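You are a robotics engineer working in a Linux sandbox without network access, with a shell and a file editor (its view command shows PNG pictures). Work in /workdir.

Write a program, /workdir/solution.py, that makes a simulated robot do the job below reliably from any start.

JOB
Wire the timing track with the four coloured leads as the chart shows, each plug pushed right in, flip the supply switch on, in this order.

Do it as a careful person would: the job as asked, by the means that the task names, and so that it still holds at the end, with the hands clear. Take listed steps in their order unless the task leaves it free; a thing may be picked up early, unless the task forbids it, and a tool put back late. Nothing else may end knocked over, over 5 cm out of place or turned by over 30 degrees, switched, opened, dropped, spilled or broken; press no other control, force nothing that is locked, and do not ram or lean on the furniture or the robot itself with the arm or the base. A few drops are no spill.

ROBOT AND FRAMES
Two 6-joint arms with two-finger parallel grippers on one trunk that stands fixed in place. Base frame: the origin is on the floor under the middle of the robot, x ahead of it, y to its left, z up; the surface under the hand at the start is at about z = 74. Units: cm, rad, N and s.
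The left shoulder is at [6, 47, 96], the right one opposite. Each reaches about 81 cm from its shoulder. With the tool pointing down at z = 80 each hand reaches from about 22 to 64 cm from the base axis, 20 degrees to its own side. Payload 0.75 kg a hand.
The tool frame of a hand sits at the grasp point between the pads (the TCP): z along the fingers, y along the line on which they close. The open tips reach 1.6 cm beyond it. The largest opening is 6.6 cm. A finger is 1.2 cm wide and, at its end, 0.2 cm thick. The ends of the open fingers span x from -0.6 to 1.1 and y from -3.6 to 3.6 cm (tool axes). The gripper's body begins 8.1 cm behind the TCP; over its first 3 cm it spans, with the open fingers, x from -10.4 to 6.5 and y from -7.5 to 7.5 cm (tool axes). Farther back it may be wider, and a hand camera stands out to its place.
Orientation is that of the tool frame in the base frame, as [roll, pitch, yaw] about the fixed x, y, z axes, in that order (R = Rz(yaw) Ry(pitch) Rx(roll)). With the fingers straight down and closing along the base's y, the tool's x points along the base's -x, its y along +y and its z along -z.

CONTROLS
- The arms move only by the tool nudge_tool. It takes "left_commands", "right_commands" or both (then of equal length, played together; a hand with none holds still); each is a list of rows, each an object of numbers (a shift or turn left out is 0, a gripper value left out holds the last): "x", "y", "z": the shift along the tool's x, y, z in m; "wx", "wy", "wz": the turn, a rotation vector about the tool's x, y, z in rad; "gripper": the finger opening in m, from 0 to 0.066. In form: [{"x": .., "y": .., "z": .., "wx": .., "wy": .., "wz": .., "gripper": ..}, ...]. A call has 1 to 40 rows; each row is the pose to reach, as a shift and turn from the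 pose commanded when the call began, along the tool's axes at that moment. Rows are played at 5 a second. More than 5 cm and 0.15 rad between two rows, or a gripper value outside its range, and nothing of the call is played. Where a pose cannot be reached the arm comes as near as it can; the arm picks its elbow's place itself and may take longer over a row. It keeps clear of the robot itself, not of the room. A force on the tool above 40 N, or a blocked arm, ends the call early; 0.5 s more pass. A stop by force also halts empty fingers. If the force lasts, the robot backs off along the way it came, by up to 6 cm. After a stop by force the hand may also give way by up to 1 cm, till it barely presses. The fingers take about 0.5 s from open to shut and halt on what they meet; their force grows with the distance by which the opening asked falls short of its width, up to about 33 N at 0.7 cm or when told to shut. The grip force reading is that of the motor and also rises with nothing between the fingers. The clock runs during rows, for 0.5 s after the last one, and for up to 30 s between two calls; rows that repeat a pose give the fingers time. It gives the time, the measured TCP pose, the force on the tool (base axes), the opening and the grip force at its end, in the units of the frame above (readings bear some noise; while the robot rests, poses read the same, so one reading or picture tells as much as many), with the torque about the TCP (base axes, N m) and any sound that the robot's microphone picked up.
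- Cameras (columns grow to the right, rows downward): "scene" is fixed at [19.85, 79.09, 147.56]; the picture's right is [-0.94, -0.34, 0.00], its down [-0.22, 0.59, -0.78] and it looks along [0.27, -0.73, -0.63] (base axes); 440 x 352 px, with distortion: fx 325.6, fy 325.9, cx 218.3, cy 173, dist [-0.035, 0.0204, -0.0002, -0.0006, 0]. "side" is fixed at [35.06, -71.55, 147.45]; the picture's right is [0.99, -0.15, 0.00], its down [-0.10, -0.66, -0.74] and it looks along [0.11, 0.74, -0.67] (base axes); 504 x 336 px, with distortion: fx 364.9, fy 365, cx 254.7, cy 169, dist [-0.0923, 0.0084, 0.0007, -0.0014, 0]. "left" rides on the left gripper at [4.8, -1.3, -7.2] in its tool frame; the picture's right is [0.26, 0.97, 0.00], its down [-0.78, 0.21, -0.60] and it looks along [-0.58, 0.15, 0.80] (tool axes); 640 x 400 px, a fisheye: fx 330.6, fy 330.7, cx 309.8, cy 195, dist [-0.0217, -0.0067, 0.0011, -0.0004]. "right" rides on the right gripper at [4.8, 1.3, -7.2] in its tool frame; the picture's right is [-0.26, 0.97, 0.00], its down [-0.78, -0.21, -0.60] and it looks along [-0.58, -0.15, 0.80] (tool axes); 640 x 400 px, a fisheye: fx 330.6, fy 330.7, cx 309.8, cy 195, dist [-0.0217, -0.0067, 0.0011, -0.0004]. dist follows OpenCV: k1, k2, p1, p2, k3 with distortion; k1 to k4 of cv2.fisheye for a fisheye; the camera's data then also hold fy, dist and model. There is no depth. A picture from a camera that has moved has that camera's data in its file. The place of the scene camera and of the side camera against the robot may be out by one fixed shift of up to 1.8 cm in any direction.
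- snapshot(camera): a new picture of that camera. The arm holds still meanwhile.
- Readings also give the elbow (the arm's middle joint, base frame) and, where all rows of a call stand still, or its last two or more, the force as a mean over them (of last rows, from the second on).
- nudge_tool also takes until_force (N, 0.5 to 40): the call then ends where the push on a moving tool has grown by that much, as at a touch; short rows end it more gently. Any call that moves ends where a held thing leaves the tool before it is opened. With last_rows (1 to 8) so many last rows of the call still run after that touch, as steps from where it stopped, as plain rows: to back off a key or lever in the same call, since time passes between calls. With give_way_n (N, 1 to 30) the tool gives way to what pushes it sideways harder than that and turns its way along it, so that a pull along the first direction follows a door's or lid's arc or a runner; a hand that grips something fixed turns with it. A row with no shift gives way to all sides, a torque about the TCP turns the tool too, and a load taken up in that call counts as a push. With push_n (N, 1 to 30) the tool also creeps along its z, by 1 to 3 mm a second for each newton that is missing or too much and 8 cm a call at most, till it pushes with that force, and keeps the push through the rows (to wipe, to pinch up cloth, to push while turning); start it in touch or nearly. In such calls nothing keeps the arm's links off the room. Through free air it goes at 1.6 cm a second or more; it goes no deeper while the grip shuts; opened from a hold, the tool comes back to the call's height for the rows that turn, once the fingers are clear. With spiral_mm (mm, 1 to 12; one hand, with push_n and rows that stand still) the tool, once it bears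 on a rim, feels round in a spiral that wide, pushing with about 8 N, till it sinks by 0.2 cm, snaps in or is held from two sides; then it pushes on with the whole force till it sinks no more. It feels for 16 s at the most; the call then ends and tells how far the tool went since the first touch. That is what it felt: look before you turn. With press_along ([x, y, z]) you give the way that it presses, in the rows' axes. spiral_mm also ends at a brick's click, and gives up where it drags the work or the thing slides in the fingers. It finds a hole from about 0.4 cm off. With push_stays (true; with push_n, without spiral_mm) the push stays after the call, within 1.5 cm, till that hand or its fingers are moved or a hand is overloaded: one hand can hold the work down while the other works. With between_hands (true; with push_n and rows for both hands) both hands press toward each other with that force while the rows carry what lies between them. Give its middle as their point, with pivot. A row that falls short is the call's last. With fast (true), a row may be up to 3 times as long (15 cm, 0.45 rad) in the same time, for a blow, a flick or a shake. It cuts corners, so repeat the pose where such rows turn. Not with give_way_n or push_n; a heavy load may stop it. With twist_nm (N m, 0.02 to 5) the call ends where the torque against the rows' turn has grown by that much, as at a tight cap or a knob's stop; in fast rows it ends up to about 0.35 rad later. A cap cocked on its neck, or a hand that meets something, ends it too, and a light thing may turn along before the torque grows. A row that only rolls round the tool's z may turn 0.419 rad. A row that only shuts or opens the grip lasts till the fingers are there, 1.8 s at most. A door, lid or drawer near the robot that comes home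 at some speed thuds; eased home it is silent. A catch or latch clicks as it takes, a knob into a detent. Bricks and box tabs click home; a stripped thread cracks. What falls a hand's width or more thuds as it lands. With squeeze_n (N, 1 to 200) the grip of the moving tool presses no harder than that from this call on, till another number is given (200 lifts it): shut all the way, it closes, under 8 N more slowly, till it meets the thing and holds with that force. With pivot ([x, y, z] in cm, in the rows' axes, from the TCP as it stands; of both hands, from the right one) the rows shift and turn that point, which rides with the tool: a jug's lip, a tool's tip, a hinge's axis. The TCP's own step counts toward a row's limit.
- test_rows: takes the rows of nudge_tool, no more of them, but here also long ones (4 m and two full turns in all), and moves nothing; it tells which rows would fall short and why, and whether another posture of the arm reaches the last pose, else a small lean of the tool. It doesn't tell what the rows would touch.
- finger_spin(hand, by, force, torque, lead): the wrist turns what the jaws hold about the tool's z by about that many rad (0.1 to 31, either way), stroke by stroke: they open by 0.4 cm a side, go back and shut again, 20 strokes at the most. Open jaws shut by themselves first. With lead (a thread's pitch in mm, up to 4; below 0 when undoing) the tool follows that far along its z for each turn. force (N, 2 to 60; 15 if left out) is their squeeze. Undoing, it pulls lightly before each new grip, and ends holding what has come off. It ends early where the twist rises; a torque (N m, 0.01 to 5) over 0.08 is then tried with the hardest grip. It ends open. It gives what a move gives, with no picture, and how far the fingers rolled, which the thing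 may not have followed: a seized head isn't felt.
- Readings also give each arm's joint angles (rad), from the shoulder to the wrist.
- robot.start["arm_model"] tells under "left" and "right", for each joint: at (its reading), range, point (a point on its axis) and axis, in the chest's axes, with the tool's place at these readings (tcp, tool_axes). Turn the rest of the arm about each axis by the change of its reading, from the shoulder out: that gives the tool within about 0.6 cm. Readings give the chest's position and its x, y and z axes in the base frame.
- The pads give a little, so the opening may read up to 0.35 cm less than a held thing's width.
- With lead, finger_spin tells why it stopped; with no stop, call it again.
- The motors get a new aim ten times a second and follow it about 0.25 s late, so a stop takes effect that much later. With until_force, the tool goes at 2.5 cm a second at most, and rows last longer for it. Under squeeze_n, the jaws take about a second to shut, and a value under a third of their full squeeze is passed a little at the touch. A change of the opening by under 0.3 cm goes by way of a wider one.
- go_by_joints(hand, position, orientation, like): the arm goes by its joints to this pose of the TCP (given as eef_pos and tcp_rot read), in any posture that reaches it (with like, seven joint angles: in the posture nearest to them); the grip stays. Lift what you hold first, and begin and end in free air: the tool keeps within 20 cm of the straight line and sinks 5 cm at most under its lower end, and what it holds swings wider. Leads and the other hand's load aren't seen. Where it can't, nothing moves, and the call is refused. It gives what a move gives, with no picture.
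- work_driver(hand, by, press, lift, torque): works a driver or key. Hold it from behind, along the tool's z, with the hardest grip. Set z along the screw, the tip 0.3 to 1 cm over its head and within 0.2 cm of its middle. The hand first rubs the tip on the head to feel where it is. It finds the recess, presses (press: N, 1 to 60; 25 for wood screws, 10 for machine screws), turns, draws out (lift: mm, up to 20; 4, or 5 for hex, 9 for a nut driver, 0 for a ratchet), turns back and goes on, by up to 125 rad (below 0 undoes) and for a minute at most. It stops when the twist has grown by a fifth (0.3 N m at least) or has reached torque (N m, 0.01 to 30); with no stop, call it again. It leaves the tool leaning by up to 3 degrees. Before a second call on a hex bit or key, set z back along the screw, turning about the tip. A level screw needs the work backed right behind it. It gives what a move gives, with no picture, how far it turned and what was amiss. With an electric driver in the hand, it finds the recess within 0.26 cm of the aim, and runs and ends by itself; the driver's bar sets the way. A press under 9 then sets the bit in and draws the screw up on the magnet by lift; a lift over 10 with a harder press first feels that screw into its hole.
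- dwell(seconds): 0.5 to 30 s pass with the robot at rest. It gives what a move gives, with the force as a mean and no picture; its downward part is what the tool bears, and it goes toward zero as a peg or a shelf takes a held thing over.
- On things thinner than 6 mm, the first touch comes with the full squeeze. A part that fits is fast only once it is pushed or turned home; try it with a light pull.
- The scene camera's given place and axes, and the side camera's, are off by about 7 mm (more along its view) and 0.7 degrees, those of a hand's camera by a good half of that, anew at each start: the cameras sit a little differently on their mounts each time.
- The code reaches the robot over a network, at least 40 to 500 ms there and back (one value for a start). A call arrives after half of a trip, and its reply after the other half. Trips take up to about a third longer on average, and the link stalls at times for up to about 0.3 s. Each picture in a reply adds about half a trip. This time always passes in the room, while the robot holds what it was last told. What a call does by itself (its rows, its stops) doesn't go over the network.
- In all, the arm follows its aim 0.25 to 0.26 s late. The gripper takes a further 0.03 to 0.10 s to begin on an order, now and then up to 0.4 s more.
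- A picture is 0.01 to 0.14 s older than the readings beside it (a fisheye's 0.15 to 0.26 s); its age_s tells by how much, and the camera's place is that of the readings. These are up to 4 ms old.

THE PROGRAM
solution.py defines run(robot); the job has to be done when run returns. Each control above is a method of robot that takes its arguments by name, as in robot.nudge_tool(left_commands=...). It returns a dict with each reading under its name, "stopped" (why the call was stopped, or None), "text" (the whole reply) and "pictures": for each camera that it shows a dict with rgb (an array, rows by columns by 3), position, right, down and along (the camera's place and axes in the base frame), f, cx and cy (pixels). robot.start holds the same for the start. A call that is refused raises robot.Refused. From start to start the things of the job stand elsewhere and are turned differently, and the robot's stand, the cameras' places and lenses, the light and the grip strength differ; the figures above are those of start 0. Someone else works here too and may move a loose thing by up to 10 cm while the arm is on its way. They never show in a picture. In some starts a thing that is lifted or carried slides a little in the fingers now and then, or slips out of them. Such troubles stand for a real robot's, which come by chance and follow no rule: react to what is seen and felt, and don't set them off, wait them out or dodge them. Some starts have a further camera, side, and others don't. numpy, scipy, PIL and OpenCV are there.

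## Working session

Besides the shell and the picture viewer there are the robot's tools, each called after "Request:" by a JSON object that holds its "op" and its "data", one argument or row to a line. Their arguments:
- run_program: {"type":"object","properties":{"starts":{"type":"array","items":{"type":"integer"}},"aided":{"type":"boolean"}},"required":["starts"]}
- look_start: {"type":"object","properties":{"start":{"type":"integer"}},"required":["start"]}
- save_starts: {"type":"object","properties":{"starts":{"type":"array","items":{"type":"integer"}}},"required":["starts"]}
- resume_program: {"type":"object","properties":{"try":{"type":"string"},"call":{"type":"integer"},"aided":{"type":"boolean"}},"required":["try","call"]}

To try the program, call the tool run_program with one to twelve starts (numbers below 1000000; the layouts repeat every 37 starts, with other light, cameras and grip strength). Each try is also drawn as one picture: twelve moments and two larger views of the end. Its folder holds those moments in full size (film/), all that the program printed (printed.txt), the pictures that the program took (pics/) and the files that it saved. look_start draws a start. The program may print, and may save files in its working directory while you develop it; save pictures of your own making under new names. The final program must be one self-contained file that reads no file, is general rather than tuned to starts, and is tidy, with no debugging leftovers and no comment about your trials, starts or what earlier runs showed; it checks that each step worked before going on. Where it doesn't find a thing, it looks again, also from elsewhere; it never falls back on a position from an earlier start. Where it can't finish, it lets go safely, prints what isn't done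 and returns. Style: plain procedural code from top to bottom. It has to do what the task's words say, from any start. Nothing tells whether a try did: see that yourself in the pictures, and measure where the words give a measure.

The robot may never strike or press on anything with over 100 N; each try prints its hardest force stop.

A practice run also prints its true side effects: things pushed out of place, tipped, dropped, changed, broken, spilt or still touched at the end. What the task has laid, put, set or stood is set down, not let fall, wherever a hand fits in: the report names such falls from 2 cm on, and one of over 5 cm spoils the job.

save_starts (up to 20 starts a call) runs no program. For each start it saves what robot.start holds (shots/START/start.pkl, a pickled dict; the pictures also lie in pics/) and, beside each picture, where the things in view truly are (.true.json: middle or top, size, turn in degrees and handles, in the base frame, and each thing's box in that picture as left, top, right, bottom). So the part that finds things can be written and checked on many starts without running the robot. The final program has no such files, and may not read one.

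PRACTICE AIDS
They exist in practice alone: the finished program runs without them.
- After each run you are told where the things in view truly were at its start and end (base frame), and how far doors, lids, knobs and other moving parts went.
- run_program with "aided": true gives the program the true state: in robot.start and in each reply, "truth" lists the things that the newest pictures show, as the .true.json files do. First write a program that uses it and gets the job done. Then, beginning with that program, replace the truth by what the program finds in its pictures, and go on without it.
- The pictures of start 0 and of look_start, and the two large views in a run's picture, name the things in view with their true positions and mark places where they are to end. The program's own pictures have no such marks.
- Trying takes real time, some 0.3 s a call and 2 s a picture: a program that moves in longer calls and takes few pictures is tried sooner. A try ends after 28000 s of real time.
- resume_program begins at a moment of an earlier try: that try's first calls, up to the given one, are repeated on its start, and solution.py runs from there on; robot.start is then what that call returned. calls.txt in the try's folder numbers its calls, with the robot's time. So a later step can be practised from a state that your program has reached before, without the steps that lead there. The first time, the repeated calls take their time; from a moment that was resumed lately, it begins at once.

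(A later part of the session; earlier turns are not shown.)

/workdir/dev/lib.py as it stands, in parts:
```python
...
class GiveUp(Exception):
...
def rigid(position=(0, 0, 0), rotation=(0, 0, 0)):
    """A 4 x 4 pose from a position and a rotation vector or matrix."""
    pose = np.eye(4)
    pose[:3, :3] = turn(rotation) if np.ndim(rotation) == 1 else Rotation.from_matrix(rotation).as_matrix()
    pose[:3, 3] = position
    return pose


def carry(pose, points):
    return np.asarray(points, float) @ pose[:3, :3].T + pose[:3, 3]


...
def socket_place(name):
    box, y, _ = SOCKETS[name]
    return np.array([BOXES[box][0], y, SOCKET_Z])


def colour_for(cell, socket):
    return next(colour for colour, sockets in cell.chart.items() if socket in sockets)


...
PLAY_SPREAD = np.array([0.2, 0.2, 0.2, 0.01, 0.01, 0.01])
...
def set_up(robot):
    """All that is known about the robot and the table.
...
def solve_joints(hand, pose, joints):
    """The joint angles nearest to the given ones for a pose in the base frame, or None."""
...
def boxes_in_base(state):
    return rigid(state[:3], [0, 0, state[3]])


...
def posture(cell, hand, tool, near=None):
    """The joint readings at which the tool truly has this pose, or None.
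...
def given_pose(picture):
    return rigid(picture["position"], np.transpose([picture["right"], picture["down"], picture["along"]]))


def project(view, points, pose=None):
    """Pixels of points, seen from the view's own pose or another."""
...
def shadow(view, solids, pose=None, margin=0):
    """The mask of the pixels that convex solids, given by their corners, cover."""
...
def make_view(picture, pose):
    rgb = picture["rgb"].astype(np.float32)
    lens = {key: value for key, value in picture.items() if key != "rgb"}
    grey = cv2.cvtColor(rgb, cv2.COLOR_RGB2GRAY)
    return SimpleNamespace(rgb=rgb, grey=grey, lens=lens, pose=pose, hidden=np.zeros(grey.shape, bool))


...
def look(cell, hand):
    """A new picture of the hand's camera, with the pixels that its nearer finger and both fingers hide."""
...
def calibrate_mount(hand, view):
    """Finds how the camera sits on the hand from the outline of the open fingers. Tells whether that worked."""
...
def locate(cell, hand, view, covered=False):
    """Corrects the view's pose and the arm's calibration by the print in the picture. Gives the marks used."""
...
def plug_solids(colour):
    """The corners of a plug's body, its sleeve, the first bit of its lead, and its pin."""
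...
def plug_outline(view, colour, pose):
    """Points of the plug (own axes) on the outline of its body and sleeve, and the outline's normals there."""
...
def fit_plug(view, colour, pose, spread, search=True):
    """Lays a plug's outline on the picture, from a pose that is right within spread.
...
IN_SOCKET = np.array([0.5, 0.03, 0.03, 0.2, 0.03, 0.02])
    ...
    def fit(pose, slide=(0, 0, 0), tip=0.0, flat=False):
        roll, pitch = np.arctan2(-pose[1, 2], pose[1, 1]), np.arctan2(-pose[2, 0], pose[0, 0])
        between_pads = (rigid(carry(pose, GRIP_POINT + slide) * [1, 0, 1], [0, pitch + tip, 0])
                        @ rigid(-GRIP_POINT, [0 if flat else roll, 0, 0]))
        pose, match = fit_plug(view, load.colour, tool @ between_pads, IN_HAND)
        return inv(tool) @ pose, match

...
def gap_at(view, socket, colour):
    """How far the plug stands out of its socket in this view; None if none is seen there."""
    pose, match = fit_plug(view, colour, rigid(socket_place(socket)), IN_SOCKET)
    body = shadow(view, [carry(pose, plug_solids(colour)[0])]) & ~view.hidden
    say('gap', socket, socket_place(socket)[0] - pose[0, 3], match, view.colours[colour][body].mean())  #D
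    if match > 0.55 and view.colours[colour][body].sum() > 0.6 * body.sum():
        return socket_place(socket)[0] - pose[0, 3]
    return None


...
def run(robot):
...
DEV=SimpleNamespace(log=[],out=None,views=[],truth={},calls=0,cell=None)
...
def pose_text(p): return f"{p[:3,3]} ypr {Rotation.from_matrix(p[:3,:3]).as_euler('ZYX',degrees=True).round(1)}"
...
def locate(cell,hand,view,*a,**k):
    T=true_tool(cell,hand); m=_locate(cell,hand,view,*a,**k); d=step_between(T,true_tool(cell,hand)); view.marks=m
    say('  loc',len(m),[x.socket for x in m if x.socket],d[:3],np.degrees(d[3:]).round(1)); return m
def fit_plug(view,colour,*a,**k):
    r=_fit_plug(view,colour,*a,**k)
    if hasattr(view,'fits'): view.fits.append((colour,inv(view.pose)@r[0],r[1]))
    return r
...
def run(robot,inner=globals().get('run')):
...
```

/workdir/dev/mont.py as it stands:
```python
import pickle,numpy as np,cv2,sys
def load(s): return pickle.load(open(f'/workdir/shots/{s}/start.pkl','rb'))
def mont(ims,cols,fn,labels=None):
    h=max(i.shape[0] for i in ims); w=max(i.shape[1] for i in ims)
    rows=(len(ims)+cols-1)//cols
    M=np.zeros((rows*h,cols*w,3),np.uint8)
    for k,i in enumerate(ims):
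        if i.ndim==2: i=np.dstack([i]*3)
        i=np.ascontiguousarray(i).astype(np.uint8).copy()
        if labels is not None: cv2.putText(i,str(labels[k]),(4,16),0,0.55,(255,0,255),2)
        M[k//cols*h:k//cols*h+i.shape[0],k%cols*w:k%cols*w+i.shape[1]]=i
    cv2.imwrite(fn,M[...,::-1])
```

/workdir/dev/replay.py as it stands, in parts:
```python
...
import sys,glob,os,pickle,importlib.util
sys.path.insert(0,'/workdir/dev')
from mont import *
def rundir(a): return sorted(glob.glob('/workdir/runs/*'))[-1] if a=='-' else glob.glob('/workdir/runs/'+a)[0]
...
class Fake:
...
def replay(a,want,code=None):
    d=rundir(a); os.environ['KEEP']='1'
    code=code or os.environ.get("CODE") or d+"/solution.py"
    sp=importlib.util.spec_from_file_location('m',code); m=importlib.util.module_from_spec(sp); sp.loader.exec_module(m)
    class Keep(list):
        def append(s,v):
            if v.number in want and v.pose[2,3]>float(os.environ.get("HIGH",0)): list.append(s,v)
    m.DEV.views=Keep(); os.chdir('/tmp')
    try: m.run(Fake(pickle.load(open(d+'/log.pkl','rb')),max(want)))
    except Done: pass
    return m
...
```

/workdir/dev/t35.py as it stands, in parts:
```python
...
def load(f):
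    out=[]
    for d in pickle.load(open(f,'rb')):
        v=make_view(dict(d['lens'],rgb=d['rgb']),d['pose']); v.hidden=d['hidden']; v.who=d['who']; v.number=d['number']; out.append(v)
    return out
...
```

View /workdir/runs/047_start799/film.png

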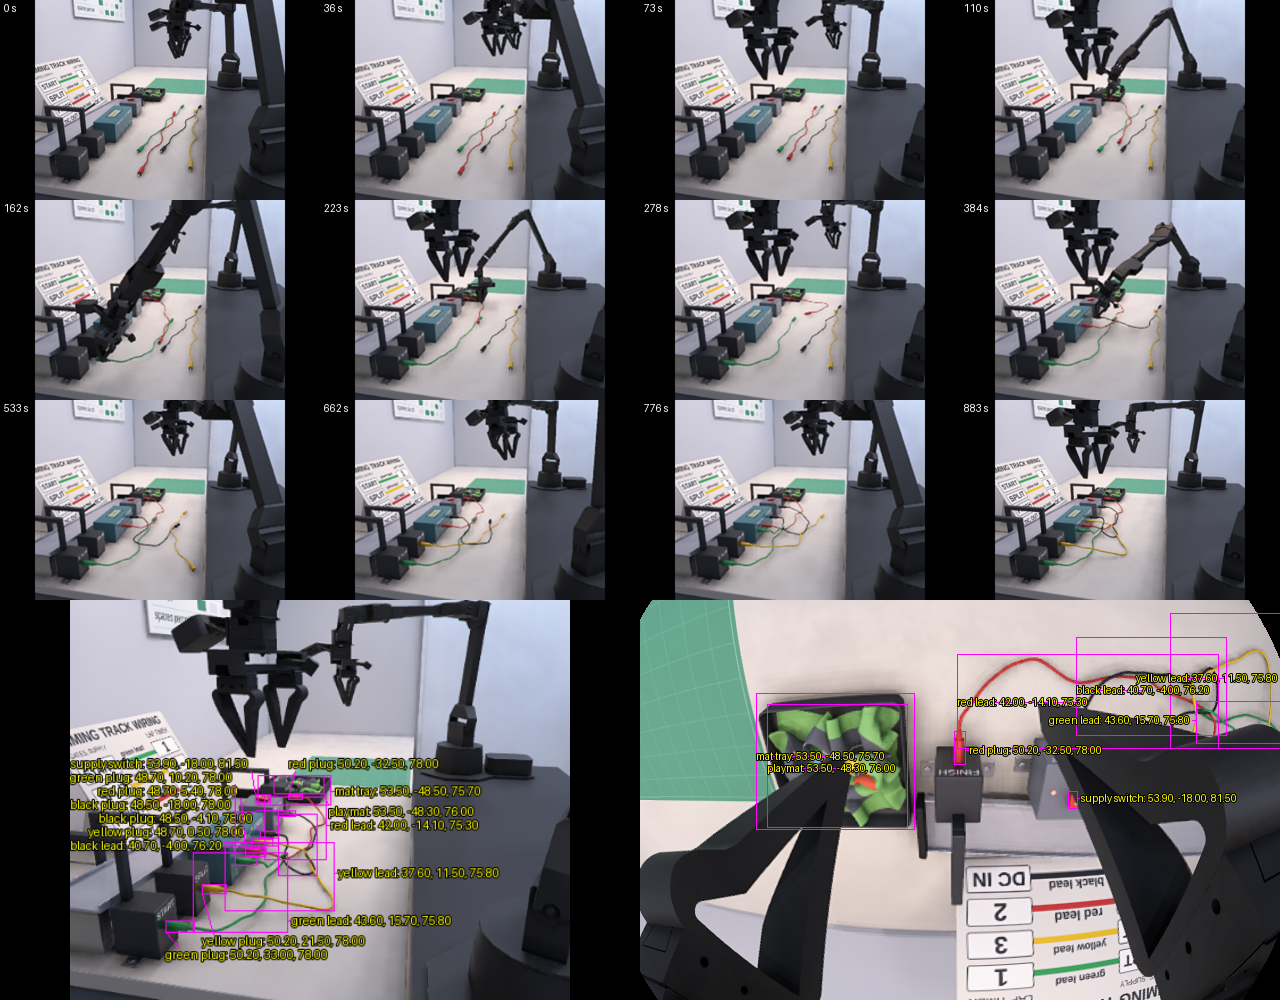

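Request:
{"op": "run_program", "data": {
  "starts": [801,802,804,805,806,807,808,809,810,811,812,813]
}}

```text
start 801: the program ran to its end; ended at 711 s after 451 calls; force stops 0; side effects: none; picture: runs/048_start801/film.png
truly, at the start (base frame, cm): yellow lead middle [33.0, -4.6, 74.2]; yellow plug middle [31.3, 20.6, 74.6], turned 4.0 degrees; yellow plug middle [34.7, -29.8, 74.6], turned 4.0 degrees; black lead middle [38.6, 12.9, 74.2]; black plug middle [36.2, 37.8, 74.6], turned 5.0 degrees; black plug middle [41.0, -12.0, 74.6], turned 5.0 degrees; red lead middle [47.9, -2.9, 74.3]; red plug middle [48.3, 22.3, 74.6], turned -2.0 degrees; red plug middle [47.9, -28.0, 74.6], turned 0.0 degrees; green lead middle [50.2, 6.8, 74.2]; green plug middle [55.3, 31.5, 74.6], turned -11.0 degrees; green plug middle [45.2, -17.9, 74.6], turned -11.0 degrees; supply switch middle [59.1, -13.0, 81.5], turned to -12.0 degrees (shut -12.0, open 12.0)
truly, at the end (base frame, cm): yellow lead middle [42.0, 16.8, 75.8]; yellow plug middle [55.2, 26.5, 78.0], turned -90.0 degrees; yellow plug middle [53.7, 5.6, 78.0], turned 89.0 degrees; black lead middle [40.7, -5.1, 76.1]; black plug middle [53.5, 0.9, 78.1], turned -94.0 degrees; black plug middle [53.5, -13.0, 78.0], turned 88.0 degrees; red lead middle [46.2, -8.9, 75.8]; red plug middle [53.7, 10.4, 78.0], turned -90.0 degrees; red plug middle [55.2, -27.5, 78.0], turned 90.0 degrees; green lead middle [42.6, 27.9, 75.7]; green plug middle [55.2, 38.0, 78.0], turned -90.0 degrees; green plug middle [53.7, 15.2, 78.0], turned 89.0 degrees; supply switch middle [58.9, -13.0, 81.5], turned to 12.0 degrees (shut -12.0, open 12.0); playmat middle [58.5, -43.3, 76.0], its own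 corners [[51.8, -34.4, 74.5], [50.1, -51.7, 74.5], [62.9, -49.3, 74.5], [63.8, -34.4, 74.5]], 27% lying open; mat tray middle [58.5, -43.5, 75.7], turned -90.0 degrees
truly, parts that move: supply switch turns from -12 (shut) to 12 (open) degrees: -12 at the start, -12 to 12 on the way, 12 at the end

start 802: the program ran to its end; ended at 755 s after 429 calls; force stops 0; side effects: none; picture: runs/048_start802/film.png
truly, at the start (base frame, cm): yellow lead middle [32.0, -4.3, 74.2]; yellow plug middle [29.4, 20.7, 74.6], turned 4.0 degrees; yellow plug middle [33.2, -29.2, 74.6], turned -5.0 degrees; black lead middle [33.6, -0.9, 74.3]; black plug middle [36.0, 23.9, 74.6], turned -4.0 degrees; black plug middle [28.9, -25.2, 74.6], turned -7.0 degrees; red lead middle [51.1, -4.2, 74.2]; red plug middle [50.6, 21.0, 74.6], turned 1.0 degrees; red plug middle [51.5, -29.4, 74.6], turned 1.0 degrees; green lead middle [52.8, 14.4, 74.2]; green plug middle [53.0, 39.7, 74.6], turned -1.0 degrees; green plug middle [53.5, -10.8, 74.6], turned 3.0 degrees; supply switch middle [59.1, -13.0, 81.5], turned to -12.0 degrees (shut -12.0, open 12.0)
truly, at the end (base frame, cm): yellow lead middle [41.9, 16.7, 75.8]; yellow plug middle [55.2, 26.5, 78.0], turned -90.0 degrees; yellow plug middle [53.7, 5.6, 78.0], turned 89.0 degrees; black lead middle [40.7, -5.7, 75.9]; black plug middle [53.5, 0.9, 78.0], turned -93.0 degrees; black plug middle [53.5, -13.0, 78.0], turned 88.0 degrees; red lead middle [46.2, -8.8, 75.7]; red plug middle [53.7, 10.4, 78.0], turned -90.0 degrees; red plug middle [55.2, -27.5, 78.0], turned 90.0 degrees; green lead middle [42.1, 26.8, 75.7]; green plug middle [55.3, 38.0, 78.0], turned -90.0 degrees; green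 plug middle [53.7, 15.2, 78.0], turned 90.0 degrees; supply switch middle [58.9, -13.0, 81.5], turned to 12.0 degrees (shut -12.0, open 12.0); playmat middle [58.5, -43.3, 76.0], its own corners [[51.8, -34.4, 74.5], [50.1, -51.7, 74.5], [62.9, -49.3, 74.5], [63.8, -34.4, 74.5]], 27% lying open; mat tray middle [58.5, -43.5, 75.7], turned -90.0 degrees
truly, parts that move: supply switch turns from -12 (shut) to 12 (open) degrees: -12 at the start, -12 to 12 on the way, 12 at the end

start 804: the program ran to its end; ended at 638 s after 395 calls; force stops 0; side effects: none; picture: runs/048_start804/film.png
truly, at the start (base frame, cm): yellow lead middle [23.1, 11.1, 74.2]; yellow plug middle [23.9, 36.3, 74.6], turned -2.0 degrees; yellow plug middle [22.3, -14.1, 74.6], turned -2.0 degrees; black lead middle [37.9, 13.1, 74.2]; black plug middle [32.3, 37.0, 74.6], turned 7.0 degrees; black plug middle [41.3, -10.9, 74.6], turned -3.0 degrees; red lead middle [39.5, -6.0, 74.3]; red plug middle [44.4, 18.6, 74.6], turned -29.0 degrees; red plug middle [39.8, -31.3, 74.6], turned 3.0 degrees; green lead middle [47.8, 4.2, 74.2]; green plug middle [49.9, 29.4, 74.6], turned -5.0 degrees; green plug middle [45.9, -20.9, 74.6], turned -5.0 degrees; supply switch middle [54.1, -13.0, 81.5], turned to -12.0 degrees (shut -12.0, open 12.0)
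truly, at the end (base frame, cm): yellow lead middle [36.9, 16.8, 75.8]; yellow plug middle [50.2, 26.5, 78.0], turned -90.0 degrees; yellow plug middle [48.7, 5.6, 78.0], turned 90.0 degrees; black lead middle [39.8, -1.2, 76.0]; black plug middle [48.5, 0.8, 78.0], turned -89.0 degrees; black plug middle [48.4, -13.0, 78.0], turned 87.0 degrees; red lead middle [40.9, -8.7, 75.8]; red plug middle [48.7, 10.4, 78.0], turned -89.0 degrees; red plug middle [50.2, -27.5, 78.0], turned 91.0 degrees; green lead middle [40.3, 21.7, 75.9]; green plug middle [50.2, 38.0, 78.0], turned -89.0 degrees; green plug middle [48.7, 15.2, 78.0], turned 91.0 degrees; supply switch middle [53.9, -13.0, 81.5], turned to 12.0 degrees (shut -12.0, open 12.0); playmat middle [53.5, -43.3, 76.0], its own corners [[46.8, -34.4, 74.5], [45.1, -51.7, 74.5], [57.9, -49.3, 74.5], [58.8, -34.4, 74.5]], 27% lying open; mat tray middle [53.5, -43.5, 75.7], turned -90.0 degrees
truly, parts that move: supply switch turns from -12 (shut) to 12 (open) degrees: -12 at the start, -12 to 12 on the way, 12 at the end

start 805: the program ran to its end; ended at 879 s after 527 calls; force stops 0; side effects: none; picture: runs/048_start805/film.png
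truly, at the start (base frame, cm): yellow lead middle [32.3, -6.3, 74.2]; yellow plug middle [26.1, 18.2, 74.6], turned 14.0 degrees; yellow plug middle [38.4, -30.8, 74.6], turned 14.0 degrees; black lead middle [38.8, 14.8, 74.3]; black plug middle [36.8, 39.7, 74.6], turned 5.0 degrees; black plug middle [40.9, -10.2, 74.6], turned 4.0 degrees; red lead middle [30.9, -3.8, 74.3]; red plug middle [35.6, 21.1, 74.6], turned -10.0 degrees; red plug middle [26.0, -28.6, 74.6], turned -9.0 degrees; green lead middle [42.6, 5.1, 74.2]; green plug middle [45.8, 30.1, 74.6], turned -7.0 degrees; green plug middle [39.5, -20.0, 74.6], turned -7.0 degrees; supply switch middle [54.1, -13.0, 81.5], turned to -12.0 degrees (shut -12.0, open 12.0)
truly, at the end (base frame, cm): yellow lead middle [37.2, 16.2, 75.7]; yellow plug middle [50.2, 26.5, 78.0], turned -89.0 degrees; yellow plug middle [48.7, 5.6, 78.0], turned 90.0 degrees; black lead middle [35.6, -5.5, 75.8]; black plug middle [48.5, 0.8, 78.0], turned -91.0 degrees; black plug middle [48.4, -13.0, 78.0], turned 91.0 degrees; red lead middle [41.0, -8.9, 76.2]; red plug middle [48.7, 10.4, 78.0], turned -91.0 degrees; red plug middle [50.2, -27.5, 78.0], turned 91.0 degrees; green lead middle [38.5, 27.8, 75.7]; green plug middle [50.2, 38.0, 78.0], turned -90.0 degrees; green plug middle [48.7, 15.2, 78.0], turned 90.0 degrees; supply switch middle [53.9, -13.0, 81.5], turned to 12.0 degrees (shut -12.0, open 12.0); playmat middle [53.5, -43.3, 76.0], its own corners [[46.8, -34.4, 74.5], [45.1, -51.7, 74.5], [57.9, -49.3, 74.5], [58.8, -34.4, 74.5]], 27% lying open; mat tray middle [53.5, -43.5, 75.7], turned -90.0 degrees
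truly, parts that move: supply switch turns from -12 (shut) to 12 (open) degrees: -12 at the start, -12 to 12 on the way, 12 at the end

start 806: the program ran to its end; ended at 683 s after 449 calls; force stops 0; side effects: none; picture: runs/048_start806/film.png
truly, at the start (base frame, cm): yellow lead middle [21.2, 7.4, 74.2]; yellow plug middle [20.6, 32.6, 74.6], turned 1.0 degrees; yellow plug middle [21.9, -17.9, 74.6], turned 1.0 degrees; black lead middle [40.3, -4.1, 74.2]; black plug middle [43.9, 20.6, 74.6], turned -7.0 degrees; black plug middle [37.6, -29.0, 74.6], turned -8.0 degrees; red lead middle [45.3, 8.0, 74.2]; red plug middle [43.3, 33.1, 74.6], turned 4.0 degrees; red plug middle [47.0, -17.2, 74.6], turned 4.0 degrees; green lead middle [40.8, -0.5, 74.3]; green plug middle [38.2, 24.2, 74.6], turned 2.0 degrees; green plug middle [43.2, -25.3, 74.6], turned -2.0 degrees; supply switch middle [54.1, -13.0, 81.5], turned to -12.0 degrees (shut -12.0, open 12.0)
truly, at the end (base frame, cm): yellow lead middle [36.8, 17.0, 76.0]; yellow plug middle [50.2, 26.5, 78.0], turned -90.0 degrees; yellow plug middle [48.7, 5.6, 78.0], turned -93.0 degrees; black lead middle [36.7, -9.7, 75.7]; black plug middle [48.5, 0.8, 77.9], turned -86.0 degrees; black plug middle [48.3, -13.1, 78.0], turned 94.0 degrees; red lead middle [41.4, -9.3, 75.7]; red plug middle [48.7, 10.4, 78.0], turned -89.0 degrees; red plug middle [50.2, -27.5, 78.0], turned 90.0 degrees; green lead middle [37.1, 27.0, 75.8]; green plug middle [50.2, 38.0, 78.0], turned -90.0 degrees; green plug middle [48.7, 15.2, 78.0], turned 89.0 degrees; supply switch middle [53.9, -13.0, 81.5], turned to 12.0 degrees (shut -12.0, open 12.0); playmat middle [53.5, -43.3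, 76.0], its own corners [[46.8, -34.4, 74.5], [45.1, -51.7, 74.5], [57.9, -49.3, 74.5], [58.8, -34.4, 74.5]], 27% lying open; mat tray middle [53.5, -43.5, 75.7], turned -90.0 degrees
truly, parts that move: supply switch turns from -12 (shut) to 12 (open) degrees: -12 at the start, -12 to 12 on the way, 12 at the end

start 807: the program ran to its end; ended at 769 s after 519 calls; force stops 0; side effects: none; picture: runs/048_start807/film.png
truly, at the start (base frame, cm): yellow lead middle [23.2, 8.9, 74.2]; yellow plug middle [22.8, 34.1, 74.6], turned 1.0 degrees; yellow plug middle [23.7, -16.3, 74.6], turned 1.0 degrees; black lead middle [32.7, 12.9, 74.2]; black plug middle [34.8, 37.8, 74.6], turned -5.0 degrees; black plug middle [30.7, -12.0, 74.6], turned -5.0 degrees; red lead middle [39.1, -4.9, 74.2]; red plug middle [34.3, 19.7, 74.6], turned 4.0 degrees; red plug middle [44.8, -29.3, 74.6], turned 8.0 degrees; green lead middle [38.6, -5.2, 74.3]; green plug middle [38.3, 20.1, 74.6], turned 3.0 degrees; green plug middle [39.3, -30.4, 74.6], turned 1.0 degrees; supply switch middle [54.1, -13.0, 81.5], turned to -12.0 degrees (shut -12.0, open 12.0)
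truly, at the end (base frame, cm): yellow lead middle [36.9, 16.8, 75.8]; yellow plug middle [50.2, 26.5, 78.0], turned -90.0 degrees; yellow plug middle [48.7, 5.6, 78.0], turned 90.0 degrees; black lead middle [35.6, -6.5, 75.9]; black plug middle [48.5, 0.8, 77.9], turned -88.0 degrees; black plug middle [48.5, -13.0, 78.0], turned 88.0 degrees; red lead middle [41.4, -9.3, 75.6]; red plug middle [48.7, 10.4, 78.0], turned -90.0 degrees; red plug middle [50.2, -27.5, 78.0], turned 91.0 degrees; green lead middle [37.1, 27.1, 75.8]; green plug middle [50.2, 38.0, 78.0], turned -90.0 degrees; green plug middle [48.6, 15.2, 78.0], turned 89.0 degrees; supply switch middle [53.9, -13.0, 81.5], turned to 12.0 degrees (shut -12.0, open 12.0); playmat middle [53.5, -43.3, 76.0], its own corners [[46.8, -34.4, 74.5], [45.1, -51.7, 74.5], [57.9, -49.3, 74.5], [58.8, -34.4, 74.5]], 27% lying open; mat tray middle [53.5, -43.5, 75.7], turned -90.0 degrees
truly, parts that move: supply switch turns from -12 (shut) to 12 (open) degrees: -12 at the start, -12 to 12 on the way, 12 at the end

start 808: the program ran to its end; ended at 605 s after 344 calls; force stops 0; side effects: none; picture: runs/048_start808/film.png
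truly, at the start (base frame, cm): yellow lead middle [21.6, -0.9, 74.2]; yellow plug middle [21.9, 24.3, 74.6], turned -1.0 degrees; yellow plug middle [21.2, -26.2, 74.6], turned -1.0 degrees; black lead middle [38.0, 11.4, 74.2]; black plug middle [32.0, 35.7, 74.6], turned 14.0 degrees; black plug middle [44.1, -12.9, 74.6], turned 14.0 degrees; red lead middle [28.7, -2.7, 74.2]; red plug middle [27.4, 22.5, 74.6], turned 3.0 degrees; red plug middle [30.1, -27.9, 74.6], turned 3.0 degrees; green lead middle [37.1, 8.3, 74.2]; green plug middle [35.9, 33.5, 74.6], turned 3.0 degrees; green plug middle [38.2, -16.9, 74.6], turned 3.0 degrees; supply switch middle [54.1, -13.0, 81.5], turned to -12.0 degrees (shut -12.0, open 12.0)
truly, at the end (base frame, cm): yellow lead middle [36.9, 16.8, 76.0]; yellow plug middle [50.2, 26.5, 78.0], turned -90.0 degrees; yellow plug middle [48.7, 5.6, 78.0], turned 93.0 degrees; black lead middle [35.8, -5.8, 75.6]; black plug middle [48.5, 0.8, 78.0], turned -91.0 degrees; black plug middle [48.5, -13.0, 78.0], turned 88.0 degrees; red lead middle [40.7, -9.0, 76.9]; red plug middle [48.7, 10.4, 78.0], turned -90.0 degrees; red plug middle [50.2, -27.5, 78.0], turned 90.0 degrees; green lead middle [37.1, 27.0, 75.8]; green plug middle [50.2, 38.0, 78.0], turned -90.0 degrees; green plug middle [48.7, 15.2, 78.0], turned 89.0 degrees; supply switch middle [53.9, -13.0, 81.5], turned to 12.0 degrees (shut -12.0, open 12.0); playmat middle [53.5, -43.3, 76.0], its own corners [[46.8, -34.4, 74.5], [45.1, -51.7, 74.5], [57.9, -49.3, 74.5], [58.8, -34.4, 74.5]], 27% lying open; mat tray middle [53.5, -43.5, 75.7], turned -90.0 degrees
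truly, parts that move: supply switch turns from -12 (shut) to 12 (open) degrees: -12 at the start, -12 to 12 on the way, 12 at the end

start 809: the program ran to its end; ended at 566 s after 364 calls; force stops 0; side effects: none; picture: runs/048_start809/film.png
truly, at the start (base frame, cm): yellow lead middle [22.5, -6.1, 74.2]; yellow plug middle [22.7, 19.2, 74.6], turned -1.0 degrees; yellow plug middle [22.2, -31.3, 74.6], turned -1.0 degrees; black lead middle [32.7, 12.3, 74.2]; black plug middle [30.8, 37.2, 74.6], turned 6.0 degrees; black plug middle [30.6, -12.4, 74.6], turned -15.0 degrees; red lead middle [35.8, -6.3, 74.2]; red plug middle [34.3, 18.9, 74.6], turned 3.0 degrees; red plug middle [36.9, -31.5, 74.6], turned 3.0 degrees; green lead middle [43.6, 6.2, 74.2]; green plug middle [39.6, 31.1, 74.6], turned 9.0 degrees; green plug middle [47.7, -18.7, 74.6], turned 9.0 degrees; supply switch middle [54.1, -13.0, 81.5], turned to -12.0 degrees (shut -12.0, open 12.0)
truly, at the end (base frame, cm): yellow lead middle [37.3, 17.7, 75.8]; yellow plug middle [50.2, 26.5, 78.0], turned -90.0 degrees; yellow plug middle [48.7, 5.7, 78.0], turned 90.0 degrees; black lead middle [35.7, -6.1, 75.8]; black plug middle [48.5, 0.9, 77.9], turned -89.0 degrees; black plug middle [48.5, -13.0, 78.0], turned 88.0 degrees; red lead middle [41.2, -8.9, 75.7]; red plug middle [48.7, 10.4, 78.0], turned -90.0 degrees; red plug middle [50.3, -27.5, 78.0], turned 90.0 degrees; green lead middle [37.2, 26.5, 75.7]; green plug middle [50.2, 38.0, 78.0], turned -89.0 degrees; green plug middle [48.7, 15.2, 78.0], turned 90.0 degrees; supply switch middle [54.0, -13.0, 81.5], turned to 12.0 degrees (shut -12.0, open 12.0); playmat middle [53.5, -43.3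, 76.0], its own corners [[46.8, -34.4, 74.5], [45.2, -51.7, 74.5], [57.9, -49.3, 74.5], [58.9, -34.4, 74.5]], 27% lying open; mat tray middle [53.5, -43.5, 75.7], turned -90.0 degrees
truly, parts that move: supply switch turns from -12 (shut) to 12 (open) degrees: -12 at the start, -12 to 12 on the way, 12 at the end

start 810: the program ran to its end; ended at 659 s after 399 calls; force stops 0; side effects: none; picture: runs/048_start810/film.png
truly, at the start (base frame, cm): yellow lead middle [21.7, 7.9, 74.2]; yellow plug middle [22.0, 33.2, 74.6], turned -1.0 degrees; yellow plug middle [21.4, -17.3, 74.6], turned -1.0 degrees; black lead middle [32.8, 13.6, 74.3]; black plug middle [35.3, 38.4, 74.6], turned -8.0 degrees; black plug middle [31.4, -11.1, 74.6], turned 4.0 degrees; red lead middle [32.5, 2.2, 74.3]; red plug middle [36.3, 27.0, 74.6], turned -10.0 degrees; red plug middle [29.2, -22.8, 74.6], turned -9.0 degrees; green lead middle [42.3, -0.4, 74.2]; green plug middle [47.7, 24.3, 74.6], turned -12.0 degrees; green plug middle [36.9, -25.0, 74.6], turned -12.0 degrees; supply switch middle [54.1, -13.0, 81.5], turned to -12.0 degrees (shut -12.0, open 12.0)
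truly, at the end (base frame, cm): yellow lead middle [36.8, 16.9, 76.1]; yellow plug middle [50.2, 26.5, 78.0], turned -90.0 degrees; yellow plug middle [48.7, 5.6, 78.0], turned 88.0 degrees; black lead middle [35.7, -6.0, 75.6]; black plug middle [48.5, 0.9, 78.0], turned -92.0 degrees; black plug middle [48.5, -13.0, 78.0], turned 92.0 degrees; red lead middle [40.9, -9.1, 76.2]; red plug middle [48.7, 10.4, 78.0], turned -90.0 degrees; red plug middle [50.2, -27.5, 78.0], turned 90.0 degrees; green lead middle [37.2, 27.0, 75.8]; green plug middle [50.2, 38.0, 78.0], turned -89.0 degrees; green plug middle [48.7, 15.2, 78.0], turned 89.0 degrees; supply switch middle [53.9, -13.0, 81.5], turned to 12.0 degrees (shut -12.0, open 12.0); playmat middle [53.5, -43.3, 76.0], its own corners [[46.8, -34.4, 74.5], [45.1, -51.7, 74.5], [57.9, -49.3, 74.5], [58.8, -34.4, 74.5]], 27% lying open; mat tray middle [53.5, -43.5, 75.7], turned -90.0 degrees
truly, parts that move: supply switch turns from -12 (shut) to 12 (open) degrees: -12 at the start, -12 to 12 on the way, 12 at the end

start 811: the program ran to its end; ended at 642 s after 403 calls; force stops 0; side effects: none; picture: runs/048_start811/film.png
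truly, at the start (base frame, cm): yellow lead middle [22.9, -1.5, 74.2]; yellow plug middle [21.9, 23.8, 74.6], turned 2.0 degrees; yellow plug middle [24.0, -26.7, 74.6], turned 2.0 degrees; black lead middle [25.6, 9.3, 74.2]; black plug middle [23.6, 34.2, 74.6], turned 4.0 degrees; black plug middle [27.5, -15.6, 74.6], turned 4.0 degrees; red lead middle [44.4, -2.5, 74.2]; red plug middle [44.7, 22.7, 74.6], turned -1.0 degrees; red plug middle [44.2, -27.8, 74.6], turned -1.0 degrees; green lead middle [47.8, 11.6, 74.2]; green plug middle [48.4, 36.9, 74.6], turned -2.0 degrees; green plug middle [47.1, -13.6, 74.6], turned -2.0 degrees; supply switch middle [54.1, -13.0, 81.5], turned to -12.0 degrees (shut -12.0, open 12.0)
truly, at the end (base frame, cm): yellow lead middle [37.0, 17.0, 75.9]; yellow plug middle [50.2, 26.5, 78.0], turned -90.0 degrees; yellow plug middle [48.7, 5.6, 78.0], turned 88.0 degrees; black lead middle [35.7, -6.3, 75.9]; black plug middle [48.5, 0.8, 78.1], turned -93.0 degrees; black plug middle [48.5, -13.1, 78.0], turned 91.0 degrees; red lead middle [41.2, -8.8, 75.7]; red plug middle [48.7, 10.4, 78.0], turned -91.0 degrees; red plug middle [50.2, -27.5, 78.0], turned 90.0 degrees; green lead middle [37.2, 26.0, 75.7]; green plug middle [50.2, 38.0, 78.0], turned -90.0 degrees; green plug middle [48.7, 15.2, 78.0], turned 89.0 degrees; supply switch middle [53.9, -13.0, 81.5], turned to 12.0 degrees (shut -12.0, open 12.0); playmat middle [53.5, -43.3, 76.0], its own corners [[46.8, -34.4, 74.5], [45.1, -51.7, 74.5], [57.9, -49.3, 74.5], [58.8, -34.4, 74.5]], 27% lying open; mat tray middle [53.5, -43.5, 75.7], turned -90.0 degrees
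truly, parts that move: supply switch turns from -12 (shut) to 12 (open) degrees: -12 at the start, -12 to 12 on the way, 12 at the end

start 812: the program ran to its end; ended at 532 s after 370 calls; force stops 0; side effects: none; picture: runs/048_start812/film.png
truly, at the start (base frame, cm): yellow lead middle [22.9, -0.2, 74.2]; yellow plug middle [22.8, 25.0, 74.6], turned 0.0 degrees; yellow plug middle [23.0, -25.5, 74.6], turned 0.0 degrees; black lead middle [27.7, 7.1, 74.2]; black plug middle [25.6, 32.0, 74.6], turned 5.0 degrees; black plug middle [29.8, -17.9, 74.6], turned 5.0 degrees; red lead middle [40.3, -2.4, 74.2]; red plug middle [43.4, 22.7, 74.6], turned -7.0 degrees; red plug middle [37.2, -27.4, 74.6], turned -7.0 degrees; green lead middle [44.3, 9.1, 74.2]; green plug middle [45.7, 34.3, 74.6], turned -3.0 degrees; green plug middle [42.8, -16.1, 74.6], turned -3.0 degrees; supply switch middle [54.1, -13.0, 81.5], turned to -12.0 degrees (shut -12.0, open 12.0)
truly, at the end (base frame, cm): yellow lead middle [37.4, 18.8, 76.0]; yellow plug middle [50.2, 26.5, 78.0], turned -90.0 degrees; yellow plug middle [48.7, 5.6, 78.0], turned 88.0 degrees; black lead middle [35.6, -6.4, 75.9]; black plug middle [48.4, 0.8, 78.0], turned -92.0 degrees; black plug middle [48.5, -13.0, 78.0], turned 89.0 degrees; red lead middle [41.1, -8.8, 75.7]; red plug middle [48.7, 10.4, 78.0], turned -91.0 degrees; red plug middle [50.2, -27.5, 78.0], turned 89.0 degrees; green lead middle [37.3, 25.1, 75.9]; green plug middle [50.2, 38.0, 78.0], turned -89.0 degrees; green plug middle [48.7, 15.2, 78.0], turned 90.0 degrees; supply switch middle [53.9, -13.0, 81.5], turned to 12.0 degrees (shut -12.0, open 12.0); playmat middle [53.5, -43.3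, 76.0], its own corners [[46.8, -34.4, 74.5], [45.1, -51.7, 74.5], [57.9, -49.3, 74.5], [58.8, -34.4, 74.5]], 27% lying open; mat tray middle [53.5, -43.5, 75.7], turned -90.0 degrees
truly, parts that move: supply switch turns from -12 (shut) to 12 (open) degrees: -12 at the start, -12 to 12 on the way, 12 at the end

start 813: the program ran to its end; ended at 577 s after 347 calls; force stops 0; side effects: none; picture: runs/048_start813/film.png
truly, at the start (base frame, cm): yellow lead middle [21.4, -4.0, 74.2]; yellow plug middle [20.5, 21.2, 74.6], turned 2.0 degrees; yellow plug middle [22.3, -29.2, 74.6], turned 2.0 degrees; black lead middle [36.3, -5.9, 74.7]; black plug middle [40.6, 17.8, 74.6], turned 151.0 degrees; black plug middle [35.8, -30.6, 74.6], turned 173.0 degrees; red lead middle [31.4, 1.7, 74.2]; red plug middle [33.7, 26.8, 74.6], turned -5.0 degrees; red plug middle [29.0, -23.4, 74.6], turned -5.0 degrees; green lead middle [43.1, 8.0, 74.2]; green plug middle [48.3, 32.4, 74.6], turned -6.0 degrees; green plug middle [37.1, -16.3, 74.6], turned -8.0 degrees; supply switch middle [54.1, -13.0, 81.5], turned to -12.0 degrees (shut -12.0, open 12.0)
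truly, at the end (base frame, cm): yellow lead middle [36.9, 16.8, 76.0]; yellow plug middle [50.2, 26.5, 78.0], turned -90.0 degrees; yellow plug middle [48.7, 5.6, 78.0], turned 89.0 degrees; black lead middle [35.8, -7.2, 75.8]; black plug middle [48.5, 0.8, 78.0], turned 90.0 degrees; black plug middle [48.5, -13.1, 77.9], turned -84.0 degrees; red lead middle [40.6, -9.1, 77.1]; red plug middle [48.7, 10.4, 78.0], turned -88.0 degrees; red plug middle [50.2, -27.5, 78.0], turned 89.0 degrees; green lead middle [37.2, 26.3, 75.8]; green plug middle [50.2, 38.0, 78.0], turned -89.0 degrees; green plug middle [48.7, 15.2, 78.0], turned 90.0 degrees; supply switch middle [53.9, -13.0, 81.5], turned to 12.0 degrees (shut -12.0, open 12.0); playmat middle [53.5, -43.3, 76.0], its own corners [[46.8, -34.4, 74.5], [45.1, -51.7, 74.5], [57.9, -49.3, 74.5], [58.8, -34.4, 74.5]], 27% lying open; mat tray middle [53.5, -43.5, 75.7], turned -90.0 degrees
truly, parts that move: supply switch turns from -12 (shut) to 12 (open) degrees: -12 at the start, -12 to 12 on the way, 12 at the end
```

```bash
cd /workdir; d=runs/048_start806; python3 - <<'E'
import json,glob,os
for f in sorted(glob.glob('/workdir/runs/048_start806/pics/*_right.json')):
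    p=json.load(open(f)); p=p.get('position') or p
    if abs(p[1]+13)<5 and p[0]>34 and p[2]<96: print(os.path.basename(f)[:3],[round(x,1) for x in p],end='; ')
E
echo; awk '{printf "%s%s ", ($1%10==0? $1":":""), substr($4,1,1)}' $d/calls.txt | tail -c 200
```

```text
039 [45.4, -9.4, 83.1]; 041 [45.5, -9.4, 81.4]; 086 [36.7, -11.9, 85.9]; 089 [38.4, -11.9, 84.5]; 098 [37.5, -11.8, 90.0]; 134 [38.6, -14.0, 89.2]; 136 [38.8, -12.6, 84.2]; 140 [38.9, -12.6, 82.3]; 479 [37.8, -11.6, 89.7]; 481 [37.6, -13.7, 89.9]; 483 [37.4, -10.5, 89.9]; 485 [37.6, -11.7, 90.0]; 489 [40.9, -12.3, 92.5]; 497 [40.8, -12.7, 92.7]; 
n s n s 370:n n n g n n n s n g 380:n s n s n s n g n s 390:n s n s n n s n s n 400:n s n n n s n s n n 410:n n g n n n s n s n 420:s n s n s n s n s n 430:n s n s n s n s n s 440:n s n n n n n n s n 
```

```bash
cd /workdir; d=runs/048_start806; ls $d/pics/*.png | wc -l; grep -c snapshot $d/calls.txt; python3 - <<'E'
import json,glob,os
S=[l.split() for l in open('/workdir/runs/048_start806/calls.txt') if 'snapshot' in l]
F=sorted(f for f in glob.glob('/workdir/runs/048_start806/pics/*.json') if '/000_' not in f and 'true' not in f)
for s,f in zip(S,F):
    p=json.load(open(f))['position']
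    if p[2]<96 and p[0]>36: print(s[0],os.path.basename(f)[:5],*[round(x) for x in p],end='; ')
E
```

```text
162
158
30 037_r 43 -6 87; 32 039_r 45 -9 83; 34 041_r 45 -9 81; 38 047_r 38 -26 86; 40 049_r 40 -26 84; 48 060_r 39 -26 90; 63 078_r 40 -18 87; 65 080_r 40 -21 83; 67 082_r 40 -22 81; 70 086_r 37 -12 86; 72 089_r 38 -12 85; 80 098_r 38 -12 90; 95 116_l 42 13 89; 111 134_r 39 -14 89; 113 136_r 39 -13 84; 116 140_r 39 -13 82; 139 167_l 42 5 88; 141 169_l 43 7 83; 143 171_l 43 7 82; 146 174_l 38 9 86; 148 177_l 39 9 85; 156 186_l 38 9 90; 207 242_r 37 0 86; 209 244_r 38 0 84; 215 250_r 38 0 83; 224 260_l 38 2 90; 272 311_l 38 36 85; 274 313_l 40 36 84; 282 322_l 39 36 90; 307 349_l 39 25 86; 309 351_l 40 25 85; 318 360_l 39 25 90; 367 412_l 37 14 86; 369 414_l 38 13 84; 377 422_l 38 13 90; 407 454_l 37 4 83; 416 463_l 38 4 90; 418 465_l 39 36 89; 420 468_l 39 25 90; 422 470_l 38 13 90; 424 472_l 38 9 90; 426 474_l 38 4 90; 428 476_l 38 2 90; 431 479_r 38 -12 90; 433 481_r 38 -14 90; 435 483_r 37 -11 90; 437 485_r 38 -12 90; 439 487_r 39 -26 90; 441 489_r 41 -12 93; 448 497_r 41 -13 93; 
```

```bash
cd /workdir; python3 -c "
import cv2,numpy as np
d='runs/048_start806/pics/'
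I=[cv2.imread(d+n+'_right.png')[::-1,::-1] for n in ('098','479','481','483')]
cv2.imwrite('view/a.png',np.vstack([np.hstack(I[i:i+2]) for i in (0,2)]))"
```

```text
(no output)
```

View /workdir/view/a.png

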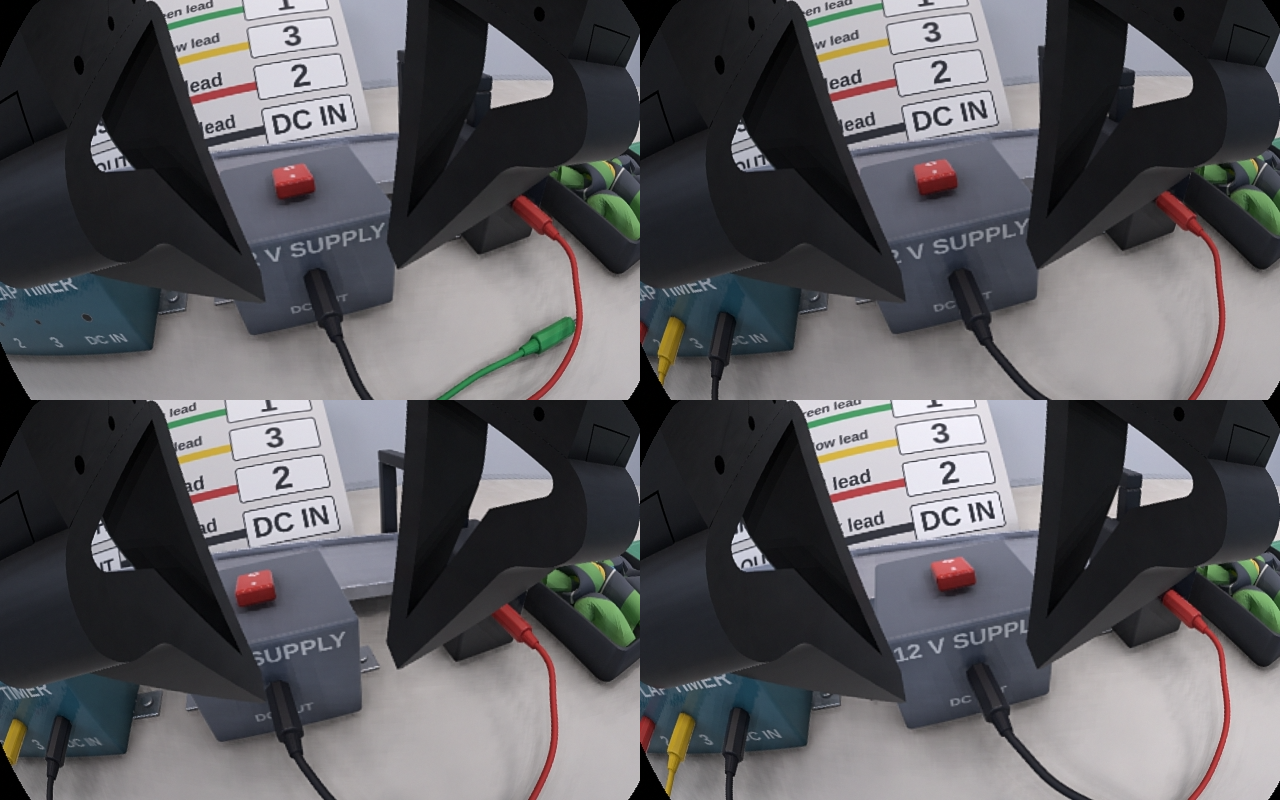

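```bash
cd /workdir; cat > dev/t39.py <<'E'
import sys,pickle,json,glob
from lib import *
import lib
from mont import *
d='/workdir/runs/048_start806/pics/'
def pic(n):
    p=json.load(open(d+n+'_right.json')); p['rgb']=cv2.imread(d+n+'_right.png')[...,::-1].copy(); return p
st=pickle.load(open('/workdir/shots/29/start.pkl','rb')); now={}
c=set_up(SimpleNamespace(start=st,snapshot=lambda camera:{'pictures':now})); h=c.hands[1]; M=h.mount.copy(); c.state[:3]=50,-13,74
print(calibrate_mount(h,make_view(pic('000'),None))); S=[]
first=[f[-14:-11] for f in sorted(glob.glob(d+'*_right.json'))][1:3]
for n in first+['037','098','479','481','483','485']:
    now['right']=p=pic(n); T=given_pose(p)@inv(M); h.joints=solve_joints(h,T,posture(c,h,inv(boxes_in_base(c.state))@T)); h.width=6.6 if n in first else 2.7 if n=='037' else 4
    c.cov[h.play,h.play]+=np.diag(PLAY_SPREAD**2)*.3
    v=look(c,h); m=locate(c,h,v)
    if h.width!=4: continue
    pose,match=fit_plug(v,'black',rigid(socket_place('DC OUT')),IN_SOCKET)
    body=shadow(v,[carry(pose,plug_solids('black')[0])])&~v.hidden
    print(n,len(m),pose_text(pose),'%.2f %.2f'%(match,v.colours['black'][body].mean()))
    k=5; im=cv2.resize(np.clip(v.rgb*2,0,255).astype(np.uint8),None,fx=k,fy=k,interpolation=cv2.INTER_CUBIC)
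    for px in project(v,carry(pose,plug_outline(v,'black',pose)[0])): cv2.circle(im,tuple(np.round((px+.5)*k-.5).astype(int)),1,(0,255,255),-1)
    x,y=(project(v,carry(pose,[-2,0,0]))*k).astype(int); S.append(im[y-250:y+250,x-180:x+180][::-1,::-1])
mont(S,5,'/workdir/view/a.png',list(range(5)))
E
cd dev; python3 t39.py
```

```text
True
098 15 [ 0.02 -0.02  3.98] ypr [ 1.4  0.8 -1.8] 0.89 0.98
479 13 [-0.23 -0.07  4.  ] ypr [-0.5  0.2 -1.5] 0.32 0.94
481 11 [-0.24 -0.05  4.  ] ypr [-0.8 -0.1 -6.2] 0.21 0.92
483 14 [-0.27 -0.06  4.03] ypr [-0.4 -0.6 -3. ] 0.38 0.94
485 17 [-0.24 -0.06  4.01] ypr [-0.5 -0.1 -0.8] 0.35 0.94
```

View /workdir/view/a.png

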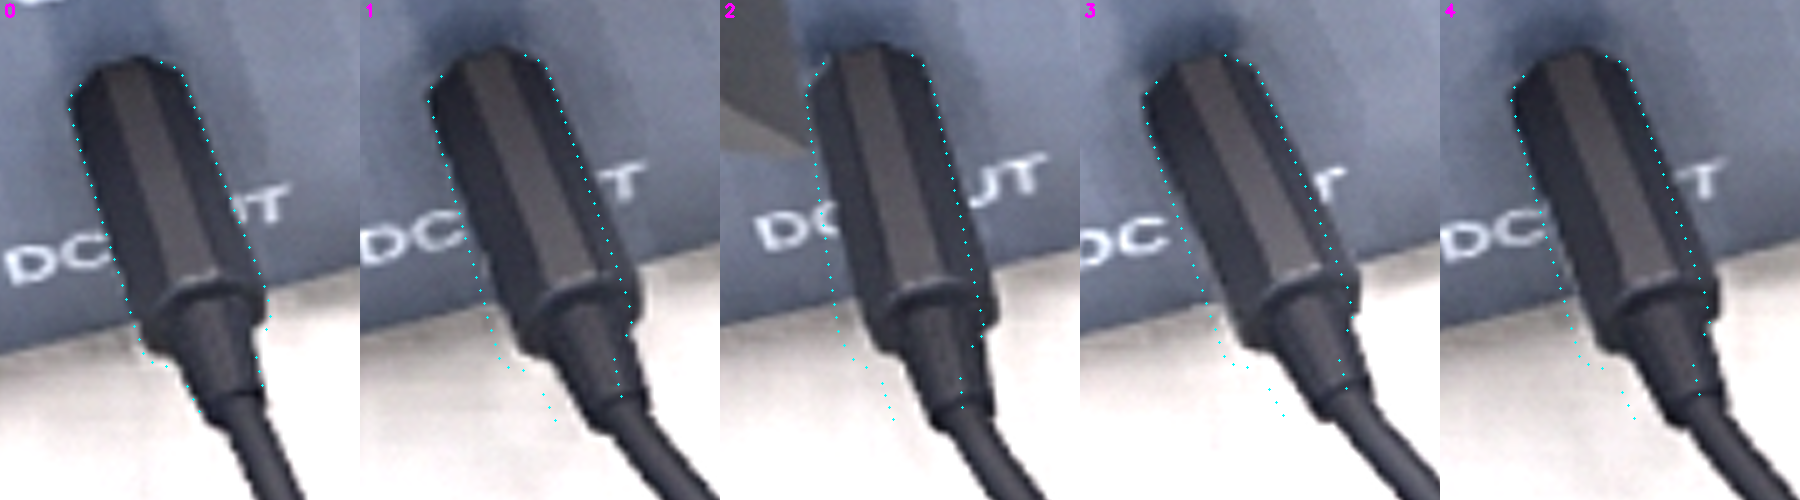

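```bash
cd /workdir/src; python3 - <<'E'
import sys; sys.path.insert(0,'/workdir/dev'); from ed import *
sub('f_work.py','''    """How far the plug stands out of its socket in this view; None if none is seen there."""
    pose, match = fit_plug(view, colour, rigid(socket_place(socket)), IN_SOCKET)
''','''    """How far the plug, which its lead may bend aside, stands out of its socket; None if none is seen there."""
    poses = [rigid(socket_place(socket), [0, 0, skew]) for skew in (0, 0.06, -0.06, 0.12, -0.12, 0.18, -0.18)]
    pose, match = max((fit_plug(view, colour, pose, IN_SOCKET) for pose in poses), key=lambda fit: fit[1])
''')
sub('../dev/t39.py',"pose,match=fit_plug(v,'black',rigid(socket_place('DC OUT')),IN_SOCKET)","pose,match=max((fit_plug(v,'black',rigid(socket_place('DC OUT'),[0,0,s]),IN_SOCKET) for s in (0,.06,-.06,.12,-.12,.18,-.18)),key=lambda f:f[1])")
E
cd ..; cat src/*.py dev/tail.py > dev/lib.py; cd dev; python3 t39.py; cat > t40.py <<'E'
"""old against new gap_at on recorded runs"""
import sys
sys.path.insert(0,'/workdir/dev')
from replay import *
import lib
d=rundir(sys.argv[1]); os.environ['KEEP']='1'
sp=importlib.util.spec_from_file_location('m',d+'/solution.py'); m=importlib.util.module_from_spec(sp); sp.loader.exec_module(m)
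class No(list):
    def append(s,v): pass
m.DEV.views=No(); old=m.gap_at; out=open('/tmp/gaps.txt','a')
def gap_at(view,socket,*a):
    g=old(view,socket,*a); c=a[0] if a else m.colour_for(socket); L=[]; lib.say=lambda *x:L.append(x); n=lib.gap_at(view,socket,c)
    print(sys.argv[1],view.number,socket.replace(' ','_'),np.nan if g is None else g,np.nan if n is None else n,L[-1][3],L[-1][4],file=out,flush=True); return g
m.gap_at=gap_at; os.chdir('/tmp')
try: m.run(Fake(pickle.load(open(d+'/log.pkl','rb')),9999))
except Done: pass
E
rm -f /tmp/gaps.txt; (for r in 040_start325 $(cd ../runs; ls -d 044_* 046_start78[03478] 042_start3[012]6); do python3 t40.py $r; done) > /tmp/t40.log 2>&1; echo done
```

```text
True
098 15 [ 0.12 -0.01  3.99] ypr [ 1.8  0.3 -2.5] 0.94 0.98
479 13 [-0.2  -0.05  3.98] ypr [ 3.2  0.7 -3.1] 0.95 0.98
481 11 [-0.11 -0.02  3.99] ypr [3.6 0.2 4.1] 0.91 0.98
483 14 [-0.15 -0.05  3.99] ypr [ 3.1  0.5 -8.9] 0.95 0.98
485 17 [-0.12 -0.04  3.99] ypr [ 3.1  0.3 -1.6] 0.95 0.98
Still running in the background as job /tmp/bash_jobs.1000/8d9febde3529 (pid 14250).
```

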